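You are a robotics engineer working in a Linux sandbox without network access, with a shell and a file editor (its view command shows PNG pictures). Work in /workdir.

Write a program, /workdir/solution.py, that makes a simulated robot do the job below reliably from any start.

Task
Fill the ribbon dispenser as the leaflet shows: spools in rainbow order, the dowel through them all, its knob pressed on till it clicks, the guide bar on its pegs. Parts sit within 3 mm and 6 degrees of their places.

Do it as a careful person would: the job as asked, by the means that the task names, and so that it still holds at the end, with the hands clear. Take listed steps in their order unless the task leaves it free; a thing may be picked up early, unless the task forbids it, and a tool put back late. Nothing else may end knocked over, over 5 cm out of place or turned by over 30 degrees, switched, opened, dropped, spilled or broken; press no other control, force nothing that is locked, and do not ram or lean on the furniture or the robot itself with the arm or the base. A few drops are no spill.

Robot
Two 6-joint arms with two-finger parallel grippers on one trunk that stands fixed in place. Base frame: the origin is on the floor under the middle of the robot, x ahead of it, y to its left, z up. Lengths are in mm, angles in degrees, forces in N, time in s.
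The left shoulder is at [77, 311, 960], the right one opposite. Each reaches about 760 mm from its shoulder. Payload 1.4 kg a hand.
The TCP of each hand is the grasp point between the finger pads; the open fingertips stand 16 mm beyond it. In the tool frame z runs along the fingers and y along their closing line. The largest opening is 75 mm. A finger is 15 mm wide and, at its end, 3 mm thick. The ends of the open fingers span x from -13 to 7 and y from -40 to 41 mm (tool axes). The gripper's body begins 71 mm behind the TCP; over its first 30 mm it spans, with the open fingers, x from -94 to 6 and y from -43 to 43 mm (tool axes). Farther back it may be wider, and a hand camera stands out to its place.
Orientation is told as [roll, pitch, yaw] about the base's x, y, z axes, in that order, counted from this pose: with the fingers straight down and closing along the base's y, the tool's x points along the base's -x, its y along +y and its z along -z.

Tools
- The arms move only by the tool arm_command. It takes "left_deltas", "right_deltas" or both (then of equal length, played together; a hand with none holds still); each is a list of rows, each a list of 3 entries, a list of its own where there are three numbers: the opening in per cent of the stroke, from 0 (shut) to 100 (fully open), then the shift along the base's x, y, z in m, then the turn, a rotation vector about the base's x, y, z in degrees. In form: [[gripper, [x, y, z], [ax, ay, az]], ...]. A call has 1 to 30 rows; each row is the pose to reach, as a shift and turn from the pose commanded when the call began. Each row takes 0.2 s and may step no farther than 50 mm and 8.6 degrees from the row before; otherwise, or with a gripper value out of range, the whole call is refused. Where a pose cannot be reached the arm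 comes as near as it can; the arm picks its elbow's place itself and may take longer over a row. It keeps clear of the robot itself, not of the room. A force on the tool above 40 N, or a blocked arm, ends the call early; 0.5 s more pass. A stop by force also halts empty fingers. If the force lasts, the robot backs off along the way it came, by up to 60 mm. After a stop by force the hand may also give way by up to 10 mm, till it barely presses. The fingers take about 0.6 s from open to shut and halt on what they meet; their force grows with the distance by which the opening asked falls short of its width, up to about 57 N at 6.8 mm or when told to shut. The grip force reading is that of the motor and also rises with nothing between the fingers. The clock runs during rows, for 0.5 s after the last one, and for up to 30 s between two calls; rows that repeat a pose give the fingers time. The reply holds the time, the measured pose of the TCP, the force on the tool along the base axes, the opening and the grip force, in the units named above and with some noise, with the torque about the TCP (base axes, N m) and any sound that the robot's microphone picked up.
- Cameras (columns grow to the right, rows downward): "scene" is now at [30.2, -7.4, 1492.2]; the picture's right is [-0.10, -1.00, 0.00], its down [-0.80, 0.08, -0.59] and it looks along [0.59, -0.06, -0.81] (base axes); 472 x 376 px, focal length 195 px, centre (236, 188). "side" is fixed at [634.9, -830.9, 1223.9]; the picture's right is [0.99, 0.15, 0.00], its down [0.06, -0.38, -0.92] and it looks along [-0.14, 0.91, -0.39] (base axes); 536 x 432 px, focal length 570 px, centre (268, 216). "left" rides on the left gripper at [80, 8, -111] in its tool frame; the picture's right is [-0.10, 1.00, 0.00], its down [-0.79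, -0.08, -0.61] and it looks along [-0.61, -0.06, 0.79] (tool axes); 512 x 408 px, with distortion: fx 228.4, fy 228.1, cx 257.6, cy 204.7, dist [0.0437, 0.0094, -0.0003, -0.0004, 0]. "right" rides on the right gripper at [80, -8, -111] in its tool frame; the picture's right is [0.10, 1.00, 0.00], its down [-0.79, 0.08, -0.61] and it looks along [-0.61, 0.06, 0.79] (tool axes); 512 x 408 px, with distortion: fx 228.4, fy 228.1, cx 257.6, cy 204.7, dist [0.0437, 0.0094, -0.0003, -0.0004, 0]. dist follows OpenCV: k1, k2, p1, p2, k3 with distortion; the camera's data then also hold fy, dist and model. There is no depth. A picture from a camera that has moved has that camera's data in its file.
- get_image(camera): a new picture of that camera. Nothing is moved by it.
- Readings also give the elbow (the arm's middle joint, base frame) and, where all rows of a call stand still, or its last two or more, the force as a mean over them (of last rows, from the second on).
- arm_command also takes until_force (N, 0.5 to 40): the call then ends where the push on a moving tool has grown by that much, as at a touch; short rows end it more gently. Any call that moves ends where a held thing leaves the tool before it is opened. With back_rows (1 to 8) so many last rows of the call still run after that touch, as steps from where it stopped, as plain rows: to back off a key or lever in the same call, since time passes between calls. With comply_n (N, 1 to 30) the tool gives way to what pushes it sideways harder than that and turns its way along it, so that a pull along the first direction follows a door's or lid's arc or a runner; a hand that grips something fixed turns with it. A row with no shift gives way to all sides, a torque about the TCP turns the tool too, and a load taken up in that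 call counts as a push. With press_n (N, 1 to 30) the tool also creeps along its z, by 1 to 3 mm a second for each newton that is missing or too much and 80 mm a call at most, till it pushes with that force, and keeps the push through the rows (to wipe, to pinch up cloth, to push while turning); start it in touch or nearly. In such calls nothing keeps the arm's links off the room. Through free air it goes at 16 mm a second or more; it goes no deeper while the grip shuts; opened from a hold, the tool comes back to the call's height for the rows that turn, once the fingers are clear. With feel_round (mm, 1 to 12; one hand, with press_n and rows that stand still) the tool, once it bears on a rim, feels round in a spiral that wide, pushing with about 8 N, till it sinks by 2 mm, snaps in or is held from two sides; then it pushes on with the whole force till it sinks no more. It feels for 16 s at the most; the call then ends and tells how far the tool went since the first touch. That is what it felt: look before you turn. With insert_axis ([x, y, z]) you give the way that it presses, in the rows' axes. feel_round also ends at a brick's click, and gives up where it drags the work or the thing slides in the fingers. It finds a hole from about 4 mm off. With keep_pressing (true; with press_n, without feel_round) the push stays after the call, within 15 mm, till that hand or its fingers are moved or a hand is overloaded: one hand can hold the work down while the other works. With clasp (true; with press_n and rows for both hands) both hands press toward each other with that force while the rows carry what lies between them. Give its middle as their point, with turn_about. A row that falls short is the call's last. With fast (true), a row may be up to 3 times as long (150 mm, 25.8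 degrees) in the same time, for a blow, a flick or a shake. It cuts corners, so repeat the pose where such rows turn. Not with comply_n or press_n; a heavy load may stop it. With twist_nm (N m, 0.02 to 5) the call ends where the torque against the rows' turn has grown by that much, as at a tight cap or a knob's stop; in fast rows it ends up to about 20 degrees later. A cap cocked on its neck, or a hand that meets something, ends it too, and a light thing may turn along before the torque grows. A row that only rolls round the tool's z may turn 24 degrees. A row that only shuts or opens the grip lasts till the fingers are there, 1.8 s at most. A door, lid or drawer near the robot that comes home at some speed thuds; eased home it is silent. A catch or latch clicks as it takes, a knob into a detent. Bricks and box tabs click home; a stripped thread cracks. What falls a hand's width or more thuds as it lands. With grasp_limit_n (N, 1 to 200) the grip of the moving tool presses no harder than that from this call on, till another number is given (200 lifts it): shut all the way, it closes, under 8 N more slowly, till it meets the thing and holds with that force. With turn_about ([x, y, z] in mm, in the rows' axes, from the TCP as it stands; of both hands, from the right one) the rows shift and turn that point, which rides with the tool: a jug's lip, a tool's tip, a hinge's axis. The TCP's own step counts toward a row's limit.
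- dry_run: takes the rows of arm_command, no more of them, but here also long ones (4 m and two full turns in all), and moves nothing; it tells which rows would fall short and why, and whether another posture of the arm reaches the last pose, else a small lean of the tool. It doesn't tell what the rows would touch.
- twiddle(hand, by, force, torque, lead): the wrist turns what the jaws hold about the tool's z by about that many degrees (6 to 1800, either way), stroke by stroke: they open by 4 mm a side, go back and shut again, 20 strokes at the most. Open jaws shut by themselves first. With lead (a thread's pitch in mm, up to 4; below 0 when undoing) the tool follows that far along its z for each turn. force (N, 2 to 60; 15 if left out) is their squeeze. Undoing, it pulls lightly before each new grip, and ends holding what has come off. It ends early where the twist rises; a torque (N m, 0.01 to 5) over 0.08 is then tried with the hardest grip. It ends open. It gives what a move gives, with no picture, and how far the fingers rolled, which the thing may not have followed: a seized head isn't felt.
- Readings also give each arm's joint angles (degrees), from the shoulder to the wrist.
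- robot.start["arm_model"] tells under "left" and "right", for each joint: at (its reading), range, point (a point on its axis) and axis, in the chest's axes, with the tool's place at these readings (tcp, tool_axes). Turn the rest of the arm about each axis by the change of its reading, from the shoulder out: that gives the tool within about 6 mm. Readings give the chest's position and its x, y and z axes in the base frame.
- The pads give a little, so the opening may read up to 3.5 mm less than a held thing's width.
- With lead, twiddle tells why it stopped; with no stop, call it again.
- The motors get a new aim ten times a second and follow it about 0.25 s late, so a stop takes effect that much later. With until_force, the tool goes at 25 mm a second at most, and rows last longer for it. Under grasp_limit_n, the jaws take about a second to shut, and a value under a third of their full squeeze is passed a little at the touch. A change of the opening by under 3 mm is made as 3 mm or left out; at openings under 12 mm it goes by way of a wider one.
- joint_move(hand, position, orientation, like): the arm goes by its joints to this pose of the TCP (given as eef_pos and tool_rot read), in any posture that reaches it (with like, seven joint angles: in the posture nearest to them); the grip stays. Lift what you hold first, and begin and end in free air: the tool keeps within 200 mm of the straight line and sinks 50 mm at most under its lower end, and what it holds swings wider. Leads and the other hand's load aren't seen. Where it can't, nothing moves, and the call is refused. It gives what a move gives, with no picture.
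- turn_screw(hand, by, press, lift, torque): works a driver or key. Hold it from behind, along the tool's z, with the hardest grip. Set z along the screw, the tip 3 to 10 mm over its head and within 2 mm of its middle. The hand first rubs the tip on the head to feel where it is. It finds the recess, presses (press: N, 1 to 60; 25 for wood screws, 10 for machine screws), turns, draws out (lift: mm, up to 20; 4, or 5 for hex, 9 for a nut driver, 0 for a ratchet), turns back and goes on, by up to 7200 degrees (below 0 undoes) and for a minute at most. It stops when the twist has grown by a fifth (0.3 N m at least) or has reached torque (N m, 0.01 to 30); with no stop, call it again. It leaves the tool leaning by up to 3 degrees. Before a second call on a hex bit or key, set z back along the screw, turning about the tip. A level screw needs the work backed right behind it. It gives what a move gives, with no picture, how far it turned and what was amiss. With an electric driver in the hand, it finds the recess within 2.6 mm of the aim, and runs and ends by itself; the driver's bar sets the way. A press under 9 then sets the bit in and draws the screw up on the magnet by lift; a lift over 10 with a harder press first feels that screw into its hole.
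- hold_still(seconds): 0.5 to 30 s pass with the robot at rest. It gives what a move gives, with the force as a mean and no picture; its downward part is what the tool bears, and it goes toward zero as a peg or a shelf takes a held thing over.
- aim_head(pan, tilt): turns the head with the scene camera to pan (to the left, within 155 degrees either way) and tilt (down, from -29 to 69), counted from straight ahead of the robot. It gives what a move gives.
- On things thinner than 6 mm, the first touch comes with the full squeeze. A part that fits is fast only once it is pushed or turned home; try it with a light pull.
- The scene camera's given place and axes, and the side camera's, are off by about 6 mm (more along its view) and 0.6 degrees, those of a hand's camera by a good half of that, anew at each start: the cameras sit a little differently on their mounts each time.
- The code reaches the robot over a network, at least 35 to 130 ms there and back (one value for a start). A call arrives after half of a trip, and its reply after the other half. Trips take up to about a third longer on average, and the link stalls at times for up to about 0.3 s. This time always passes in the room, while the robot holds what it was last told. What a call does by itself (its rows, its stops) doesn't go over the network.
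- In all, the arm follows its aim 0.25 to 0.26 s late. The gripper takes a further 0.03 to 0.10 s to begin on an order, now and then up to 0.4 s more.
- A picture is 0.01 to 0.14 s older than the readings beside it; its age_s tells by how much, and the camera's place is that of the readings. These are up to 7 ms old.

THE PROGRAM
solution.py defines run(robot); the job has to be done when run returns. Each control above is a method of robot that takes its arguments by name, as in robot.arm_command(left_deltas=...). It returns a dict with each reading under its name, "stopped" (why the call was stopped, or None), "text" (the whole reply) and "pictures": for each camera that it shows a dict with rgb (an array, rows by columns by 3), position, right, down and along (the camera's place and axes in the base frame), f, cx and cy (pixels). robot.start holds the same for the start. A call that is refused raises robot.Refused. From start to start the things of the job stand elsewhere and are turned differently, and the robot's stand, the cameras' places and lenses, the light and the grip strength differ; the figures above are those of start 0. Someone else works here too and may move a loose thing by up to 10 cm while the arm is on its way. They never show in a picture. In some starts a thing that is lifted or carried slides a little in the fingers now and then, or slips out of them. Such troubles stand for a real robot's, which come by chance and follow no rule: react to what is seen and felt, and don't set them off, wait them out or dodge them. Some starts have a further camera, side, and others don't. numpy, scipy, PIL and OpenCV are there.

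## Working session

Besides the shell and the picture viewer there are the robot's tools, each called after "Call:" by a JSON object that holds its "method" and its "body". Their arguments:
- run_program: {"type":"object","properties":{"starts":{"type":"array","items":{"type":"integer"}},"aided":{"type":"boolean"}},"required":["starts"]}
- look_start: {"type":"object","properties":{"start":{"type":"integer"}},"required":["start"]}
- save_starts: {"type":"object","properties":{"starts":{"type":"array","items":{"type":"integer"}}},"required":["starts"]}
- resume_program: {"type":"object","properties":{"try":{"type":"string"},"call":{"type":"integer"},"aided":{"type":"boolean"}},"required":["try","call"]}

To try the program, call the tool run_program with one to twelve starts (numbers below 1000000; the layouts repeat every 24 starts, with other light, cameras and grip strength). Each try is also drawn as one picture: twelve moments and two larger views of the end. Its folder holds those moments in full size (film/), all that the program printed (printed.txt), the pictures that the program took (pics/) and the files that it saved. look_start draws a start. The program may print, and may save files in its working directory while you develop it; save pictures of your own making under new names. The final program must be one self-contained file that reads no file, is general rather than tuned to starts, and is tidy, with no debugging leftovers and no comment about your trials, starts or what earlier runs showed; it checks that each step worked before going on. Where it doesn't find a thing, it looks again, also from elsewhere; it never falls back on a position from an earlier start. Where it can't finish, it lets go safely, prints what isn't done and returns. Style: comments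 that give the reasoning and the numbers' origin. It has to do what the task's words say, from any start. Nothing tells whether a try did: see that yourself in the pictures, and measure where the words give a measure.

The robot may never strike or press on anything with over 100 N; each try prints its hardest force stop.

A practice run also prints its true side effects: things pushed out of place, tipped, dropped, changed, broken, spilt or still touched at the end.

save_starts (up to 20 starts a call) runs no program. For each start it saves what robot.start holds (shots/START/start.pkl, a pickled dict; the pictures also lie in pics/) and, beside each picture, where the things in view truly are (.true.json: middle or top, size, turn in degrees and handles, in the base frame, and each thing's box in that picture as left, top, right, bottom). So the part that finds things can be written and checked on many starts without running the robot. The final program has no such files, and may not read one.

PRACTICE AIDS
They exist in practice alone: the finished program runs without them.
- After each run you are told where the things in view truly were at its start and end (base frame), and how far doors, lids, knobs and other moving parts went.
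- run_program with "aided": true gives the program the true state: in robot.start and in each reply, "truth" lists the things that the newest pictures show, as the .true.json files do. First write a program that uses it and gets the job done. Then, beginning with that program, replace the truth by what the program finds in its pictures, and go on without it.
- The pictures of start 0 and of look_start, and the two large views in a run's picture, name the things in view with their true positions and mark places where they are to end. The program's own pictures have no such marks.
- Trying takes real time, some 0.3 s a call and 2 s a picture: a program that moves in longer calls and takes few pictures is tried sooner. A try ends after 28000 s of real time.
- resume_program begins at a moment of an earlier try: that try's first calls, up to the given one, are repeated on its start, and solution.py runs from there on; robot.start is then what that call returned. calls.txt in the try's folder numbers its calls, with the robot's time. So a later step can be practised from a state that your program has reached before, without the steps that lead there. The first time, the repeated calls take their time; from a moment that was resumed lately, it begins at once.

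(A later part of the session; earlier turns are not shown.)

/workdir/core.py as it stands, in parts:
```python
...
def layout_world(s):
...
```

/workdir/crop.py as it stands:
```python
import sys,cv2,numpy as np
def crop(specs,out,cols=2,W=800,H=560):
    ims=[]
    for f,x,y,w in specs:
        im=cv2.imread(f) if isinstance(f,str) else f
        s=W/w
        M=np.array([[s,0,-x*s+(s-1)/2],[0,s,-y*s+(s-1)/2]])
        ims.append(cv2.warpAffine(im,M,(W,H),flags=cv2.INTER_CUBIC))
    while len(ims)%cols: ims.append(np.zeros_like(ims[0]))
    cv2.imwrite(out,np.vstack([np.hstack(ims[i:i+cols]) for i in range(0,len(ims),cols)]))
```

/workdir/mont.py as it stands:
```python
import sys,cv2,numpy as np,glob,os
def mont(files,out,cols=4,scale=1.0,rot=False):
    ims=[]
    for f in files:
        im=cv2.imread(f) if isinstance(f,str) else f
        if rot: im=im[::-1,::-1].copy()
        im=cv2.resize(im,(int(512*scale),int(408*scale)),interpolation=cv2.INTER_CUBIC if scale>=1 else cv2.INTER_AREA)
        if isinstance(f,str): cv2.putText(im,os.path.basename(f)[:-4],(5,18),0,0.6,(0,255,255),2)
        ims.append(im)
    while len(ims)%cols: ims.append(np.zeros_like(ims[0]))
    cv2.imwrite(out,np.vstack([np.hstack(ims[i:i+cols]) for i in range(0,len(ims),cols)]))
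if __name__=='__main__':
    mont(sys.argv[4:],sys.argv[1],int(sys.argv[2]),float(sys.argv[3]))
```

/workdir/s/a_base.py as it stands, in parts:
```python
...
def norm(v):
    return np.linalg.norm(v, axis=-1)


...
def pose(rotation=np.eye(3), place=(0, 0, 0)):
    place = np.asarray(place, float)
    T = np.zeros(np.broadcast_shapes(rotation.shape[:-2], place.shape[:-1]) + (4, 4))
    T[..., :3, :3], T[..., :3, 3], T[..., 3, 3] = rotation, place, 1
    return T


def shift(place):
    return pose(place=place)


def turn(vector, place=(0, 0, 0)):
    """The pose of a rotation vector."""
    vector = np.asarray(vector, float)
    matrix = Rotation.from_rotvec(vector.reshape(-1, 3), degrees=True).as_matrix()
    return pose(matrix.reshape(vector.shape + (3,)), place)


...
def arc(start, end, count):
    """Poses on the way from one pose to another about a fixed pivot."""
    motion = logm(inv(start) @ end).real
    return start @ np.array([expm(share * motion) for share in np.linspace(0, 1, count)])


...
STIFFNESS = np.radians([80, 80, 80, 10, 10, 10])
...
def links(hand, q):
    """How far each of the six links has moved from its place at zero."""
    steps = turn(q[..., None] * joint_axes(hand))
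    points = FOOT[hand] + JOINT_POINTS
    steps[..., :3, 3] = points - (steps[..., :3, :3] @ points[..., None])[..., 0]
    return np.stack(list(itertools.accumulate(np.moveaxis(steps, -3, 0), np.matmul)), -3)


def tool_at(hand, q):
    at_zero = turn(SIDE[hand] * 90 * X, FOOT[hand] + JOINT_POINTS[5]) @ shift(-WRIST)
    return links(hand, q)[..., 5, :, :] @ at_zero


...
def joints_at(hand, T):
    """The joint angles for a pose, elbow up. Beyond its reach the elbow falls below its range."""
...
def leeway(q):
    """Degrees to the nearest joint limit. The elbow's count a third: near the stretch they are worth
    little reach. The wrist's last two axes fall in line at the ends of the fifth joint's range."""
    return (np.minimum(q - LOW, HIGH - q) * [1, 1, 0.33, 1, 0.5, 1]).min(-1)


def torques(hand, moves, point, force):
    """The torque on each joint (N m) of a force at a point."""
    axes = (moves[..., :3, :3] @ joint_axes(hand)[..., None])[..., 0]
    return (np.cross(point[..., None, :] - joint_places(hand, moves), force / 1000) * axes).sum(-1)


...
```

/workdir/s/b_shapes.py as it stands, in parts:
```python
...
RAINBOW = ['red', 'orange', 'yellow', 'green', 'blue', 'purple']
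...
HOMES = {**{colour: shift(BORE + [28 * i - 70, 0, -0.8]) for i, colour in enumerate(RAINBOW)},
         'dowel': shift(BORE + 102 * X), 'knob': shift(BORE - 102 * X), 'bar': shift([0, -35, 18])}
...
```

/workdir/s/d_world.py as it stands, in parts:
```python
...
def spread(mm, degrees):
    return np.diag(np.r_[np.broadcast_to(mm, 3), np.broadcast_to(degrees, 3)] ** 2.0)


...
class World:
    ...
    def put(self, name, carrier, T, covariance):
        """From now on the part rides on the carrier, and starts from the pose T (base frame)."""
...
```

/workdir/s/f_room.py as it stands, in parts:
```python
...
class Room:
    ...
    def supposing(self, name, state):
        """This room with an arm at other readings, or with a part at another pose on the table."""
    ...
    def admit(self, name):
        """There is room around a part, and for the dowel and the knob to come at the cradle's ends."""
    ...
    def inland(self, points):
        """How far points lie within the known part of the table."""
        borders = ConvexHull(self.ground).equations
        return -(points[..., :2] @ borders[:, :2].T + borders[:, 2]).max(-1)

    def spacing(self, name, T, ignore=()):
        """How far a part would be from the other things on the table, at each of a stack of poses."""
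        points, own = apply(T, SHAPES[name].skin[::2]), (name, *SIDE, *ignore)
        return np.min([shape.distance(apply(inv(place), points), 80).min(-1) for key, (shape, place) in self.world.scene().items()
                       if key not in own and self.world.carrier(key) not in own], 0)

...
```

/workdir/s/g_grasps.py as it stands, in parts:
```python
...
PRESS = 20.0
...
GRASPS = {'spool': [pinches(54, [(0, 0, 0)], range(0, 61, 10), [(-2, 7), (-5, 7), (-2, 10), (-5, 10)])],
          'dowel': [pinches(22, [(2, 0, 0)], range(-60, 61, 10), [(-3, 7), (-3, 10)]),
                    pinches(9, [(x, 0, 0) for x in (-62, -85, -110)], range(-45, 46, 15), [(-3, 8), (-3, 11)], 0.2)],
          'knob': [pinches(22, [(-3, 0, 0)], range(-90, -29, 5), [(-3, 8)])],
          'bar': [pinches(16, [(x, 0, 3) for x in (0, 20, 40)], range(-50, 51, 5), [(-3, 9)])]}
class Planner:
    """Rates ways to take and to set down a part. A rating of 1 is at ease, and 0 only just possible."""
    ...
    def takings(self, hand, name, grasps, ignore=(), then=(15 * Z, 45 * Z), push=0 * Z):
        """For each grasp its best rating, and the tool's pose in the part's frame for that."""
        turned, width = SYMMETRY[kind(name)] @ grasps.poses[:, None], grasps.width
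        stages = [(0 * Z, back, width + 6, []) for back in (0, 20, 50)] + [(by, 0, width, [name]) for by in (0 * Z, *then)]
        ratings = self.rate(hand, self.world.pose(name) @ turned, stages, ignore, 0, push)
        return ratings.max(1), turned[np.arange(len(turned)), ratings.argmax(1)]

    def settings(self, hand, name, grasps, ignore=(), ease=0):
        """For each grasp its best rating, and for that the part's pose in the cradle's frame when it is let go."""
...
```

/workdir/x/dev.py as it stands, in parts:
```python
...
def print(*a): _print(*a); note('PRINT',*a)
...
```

```bash
cd /workdir && export OMP_NUM_THREADS=1 && cat > /tmp/q.py <<'E'
from core import *
def full(s):
    w,room=layout_world(s); room.ground=np.zeros((0,2))
    for n in w.parts: room.admit(n)
    for n in RAINBOW+['dowel']: w.put(n,'cradle',w.pose('cradle')@HOMES[n],spread(.5,.5))
    return w,room
def rated(room,ign=()):
    P=Planner(room); w=room.world; ax=w.pose('cradle')[:3,0]
    r,T=P.takings('right','dowel',GRASPS['dowel'][0],['left',*ign],[],-PRESS*ax); T=w.pose('dowel')@T[r.argmax()]
    def comp(h,T,f):
        q=joints_at(h,T); e=torques(h,links(h,q),T[:3,3],f)/STIFFNESS; return norm((tool_at(h,q+e)-T)[:3,3]),leeway(q)
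    k,S=P.settings('left','knob',GRASPS['knob'][0],['right',*ign]); T2=w.pose('cradle')@S[k.argmax()]@GRASPS['knob'][0].poses[k.argmax()]
    return 'head %.2f off %.0f lee %.0f | knob %.2f off %.0f lee %.0f'%(r.max(),*comp('right',T,-PRESS*ax),k.max(),*comp('left',T2,PRESS*ax))
for s in range(24):
    w,room=full(s); t=time.time(); print(s,rated(room),'%.1fs'%(time.time()-t))
for s in (2,6,18,23):
    w,room=full(s); C=w.pose('cradle')
    for p in (0,-100,-250):
        for a in (-10,-20,-30,-40,-50):
            T=C@shift([p,11,0])@turn(a*Z)@shift([-p,-11,0]); A=arc(C,T,6)
            print('  ',s,p,a,rated(room.supposing('cradle',T),['bar']),'inland %.0f'%room.inland(T[:3,3]),'spacing %.0f / %.0f'%(room.spacing('cradle',A,['bar']).min(),room.spacing('cradle',A).min()))
E
python3 - < /tmp/q.py
```

```text
0 head 0.26 off 96 lee 10 | knob 0.39 off 93 lee 16 0.3s
1 head 0.18 off 120 lee 13 | knob 0.41 off 68 lee 18 0.3s
2 head -0.07 off 183 lee 9 | knob 0.46 off 33 lee 20 0.4s
3 head 0.31 off 99 lee 11 | knob 0.42 off 64 lee 14 0.4s
4 head -0.08 off 193 lee 5 | knob 0.47 off 40 lee 21 0.2s
5 head 0.24 off 117 lee 17 | knob 0.43 off 60 lee 8 0.4s
6 head -inf off 675 lee -73 | knob 0.44 off 51 lee 13 0.2s
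7 head 0.21 off 142 lee 6 | knob 0.48 off 44 lee 19 0.3s
8 head 0.26 off 102 lee 18 | knob 0.40 off 96 lee 21 0.4s
9 head 0.23 off 121 lee 9 | knob 0.33 off 88 lee 17 0.4s
10 head 0.24 off 107 lee 16 | knob 0.37 off 78 lee 15 0.5s
11 head 0.19 off 116 lee 17 | knob 0.45 off 63 lee 16 0.3s
12 head 0.33 off 86 lee 19 | knob 0.44 off 54 lee 18 0.4s
13 head 0.26 off 98 lee 20 | knob 0.46 off 65 lee 17 0.5s
14 head 0.24 off 105 lee 16 | knob 0.36 off 79 lee 16 0.4s
15 head 0.17 off 131 lee 13 | knob 0.35 off 78 lee 16 0.4s
16 head -inf off 596 lee -81 | knob 0.45 off 42 lee 12 0.2s
17 head -inf off 587 lee -82 | knob 0.45 off 43 lee 15 0.2s
18 head -inf off 420 lee -107 | knob 0.45 off 48 lee 15 0.2s
19 head 0.25 off 106 lee 8 | knob 0.41 off 77 lee 17 0.4s
20 head 0.32 off 84 lee 12 | knob 0.42 off 64 lee 10 0.5s
21 head 0.26 off 98 lee 15 | knob 0.41 off 78 lee 19 0.4s
22 head 0.26 off 94 lee 12 | knob 0.45 off 61 lee 17 0.3s
23 head 0.06 off 180 lee 8 | knob 0.47 off 38 lee 23 0.3s
   2 0 -10 head 0.09 off 164 lee 11 | knob 0.50 off 34 lee 17 inland 94 spacing 62 / 10
   2 0 -20 head 0.23 off 139 lee 8 | knob 0.48 off 40 lee 21 inland 94 spacing 62 / 0
   2 0 -30 head 0.24 off 131 lee 17 | knob 0.46 off 44 lee 23 inland 95 spacing 62 / -7
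   2 0 -40 head 0.24 off 124 lee 12 | knob 0.43 off 50 lee 21 inland 96 spacing 62 / -8
   2 0 -50 head 0.24 off 121 lee 7 | knob 0.43 off 64 lee 10 inland 97 spacing 62 / -8
   2 -100 -10 head 0.16 off 149 lee 9 | knob 0.47 off 33 lee 19 inland 77 spacing 61 / -5
   2 -100 -20 head 0.24 off 128 lee 16 | knob 0.48 off 38 lee 18 inland 60 spacing 62 / -8
   2 -100 -30 head 0.31 off 105 lee 10 | knob 0.46 off 43 lee 21 inland 44 spacing 62 / -8
   2 -100 -40 head 0.25 off 109 lee 11 | knob 0.44 off 46 lee 22 inland 29 spacing 62 / -8
   2 -100 -50 head 0.25 off 62 lee 9 | knob 0.42 off 51 lee 19 inland 17 spacing 62 / -8
   2 -250 -10 head 0.23 off 131 lee 7 | knob 0.45 off 38 lee 20 inland 51 spacing 60 / -8
   2 -250 -20 head 0.31 off 102 lee 12 | knob 0.44 off 40 lee 20 inland 8 spacing 57 / -8
   2 -250 -30 head 0.33 off 85 lee 10 | knob 0.41 off 50 lee 20 inland -33 spacing 48 / -8
   2 -250 -40 head 0.19 off 81 lee 11 | knob 0.21 off 65 lee 15 inland -70 spacing 23 / -7
   2 -250 -50 head 0.35 off 50 lee 9 | knob -inf off 37 lee -62 inland -103 spacing 3 / -8
   6 0 -10 head -inf off 582 lee -81 | knob 0.46 off 42 lee 10 inland 120 spacing 34 / 34
   6 0 -20 head 0.04 off 181 lee 9 | knob 0.45 off 43 lee 23 inland 120 spacing 34 / 34
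   6 0 -30 head 0.10 off 166 lee 13 | knob 0.48 off 43 lee 19 inland 119 spacing 34 / 34
   6 0 -40 head 0.23 off 138 lee 12 | knob 0.45 off 49 lee 20 inland 119 spacing 35 / 35
   6 0 -50 head 0.24 off 130 lee 12 | knob 0.41 off 59 lee 17 inland 118 spacing 34 / 33
   6 -100 -10 head -0.07 off 185 lee 7 | knob 0.46 off 40 lee 11 inland 134 spacing 36 / 36
   6 -100 -20 head 0.10 off 161 lee 11 | knob 0.45 off 42 lee 16 inland 119 spacing 32 / 14
   6 -100 -30 head 0.23 off 130 lee 15 | knob 0.44 off 43 lee 23 inland 105 spacing 28 / -8
   6 -100 -40 head 0.31 off 107 lee 10 | knob 0.44 off 44 lee 20 inland 93 spacing 23 / -8
   6 -100 -50 head 0.25 off 111 lee 11 | knob 0.45 off 45 lee 19 inland 83 spacing 15 / -8
   6 -250 -10 head 0.06 off 170 lee 8 | knob 0.44 off 46 lee 19 inland 109 spacing 38 / 15
   6 -250 -20 head 0.23 off 125 lee 12 | knob 0.45 off 45 lee 15 inland 69 spacing 38 / -8
   6 -250 -30 head 0.31 off 97 lee 16 | knob 0.44 off 44 lee 19 inland 32 spacing 38 / -8
   6 -250 -40 head 0.33 off 76 lee 7 | knob 0.43 off 46 lee 19 inland 1 spacing 38 / -8
   6 -250 -50 head 0.19 off 79 lee 14 | knob 0.41 off 51 lee 17 inland -25 spacing 38 / -8
   18 0 -10 head -inf off 364 lee -115 | knob 0.46 off 47 lee 21 inland 89 spacing 42 / 7
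   18 0 -20 head -inf off 326 lee -122 | knob 0.41 off 73 lee 14 inland 88 spacing 42 / 7
   18 0 -30 head -inf off 298 lee -126 | knob 0.39 off 83 lee 14 inland 87 spacing 42 / 7
   18 0 -40 head -inf off 277 lee -129 | knob -inf off 159 lee -64 inland 86 spacing 38 / 7
   18 0 -50 head -inf off 263 lee -132 | knob -inf off 265 lee -65 inland 84 spacing 33 / 7
   18 -100 -10 head -inf off 369 lee -110 | knob 0.44 off 48 lee 19 inland 106 spacing 42 / 2
   18 -100 -20 head -inf off 337 lee -111 | knob 0.42 off 53 lee 24 inland 100 spacing 42 / -6
   18 -100 -30 head 0.10 off 174 lee 7 | knob 0.42 off 56 lee 18 inland 85 spacing 42 / -7
   18 -100 -40 head 0.23 off 140 lee 12 | knob 0.39 off 75 lee 17 inland 71 spacing 42 / -8
   18 -100 -50 head 0.24 off 129 lee 7 | knob 0.38 off 76 lee 17 inland 60 spacing 42 / -8
   18 -250 -10 head -inf off 389 lee -101 | knob 0.44 off 47 lee 20 inland 90 spacing 42 / -8
   18 -250 -20 head 0.09 off 171 lee 8 | knob 0.43 off 49 lee 21 inland 48 spacing 42 / -8
   18 -250 -30 head 0.24 off 130 lee 17 | knob 0.40 off 54 lee 23 inland 9 spacing 42 / -7
   18 -250 -40 head 0.25 off 114 lee 13 | knob 0.38 off 60 lee 20 inland -26 spacing 42 / -8
   18 -250 -50 head 0.25 off 63 lee 8 | knob 0.35 off 72 lee 21 inland -56 spacing 42 / -8
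   23 0 -10 head 0.16 off 155 lee 11 | knob 0.47 off 43 lee 21 inland 88 spacing 51 / 8
   23 0 -20 head 0.23 off 136 lee 14 | knob 0.45 off 48 lee 21 inland 89 spacing 48 / -5
   23 0 -30 head 0.24 off 129 lee 11 | knob 0.41 off 67 lee 13 inland 89 spacing 48 / -8
   23 0 -40 head 0.19 off 127 lee 21 | knob 0.43 off 64 lee 10 inland 91 spacing 48 / -8
   23 0 -50 head 0.20 off 117 lee 22 | knob 0.43 off 68 lee 11 inland 92 spacing 48 / -7
   23 -100 -10 head 0.23 off 139 lee 9 | knob 0.47 off 41 lee 21 inland 71 spacing 47 / -8
   23 -100 -20 head 0.30 off 115 lee 7 | knob 0.45 off 45 lee 21 inland 54 spacing 37 / -8
   23 -100 -30 head 0.25 off 118 lee 10 | knob 0.43 off 50 lee 20 inland 39 spacing 29 / -8
   23 -100 -40 head 0.19 off 120 lee 22 | knob 0.39 off 63 lee 16 inland 26 spacing 21 / -8
   23 -100 -50 head 0.27 off 67 lee 14 | knob 0.41 off 63 lee 13 inland 15 spacing 14 / -8
   23 -250 -10 head 0.23 off 131 lee 15 | knob 0.45 off 40 lee 19 inland 45 spacing 41 / -7
   23 -250 -20 head 0.29 off 101 lee 6 | knob 0.43 off 46 lee 21 inland 3 spacing 28 / -8
   23 -250 -30 head 0.19 off 115 lee 20 | knob 0.40 off 54 lee 22 inland -36 spacing 24 / -8
   23 -250 -40 head 0.32 off 57 lee 10 | knob 0.35 off 67 lee 22 inland -71 spacing 24 / -8
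   23 -250 -50 head 0.26 off 64 lee 9 | knob 0.32 off 74 lee 21 inland -101 spacing 7 / -8
```

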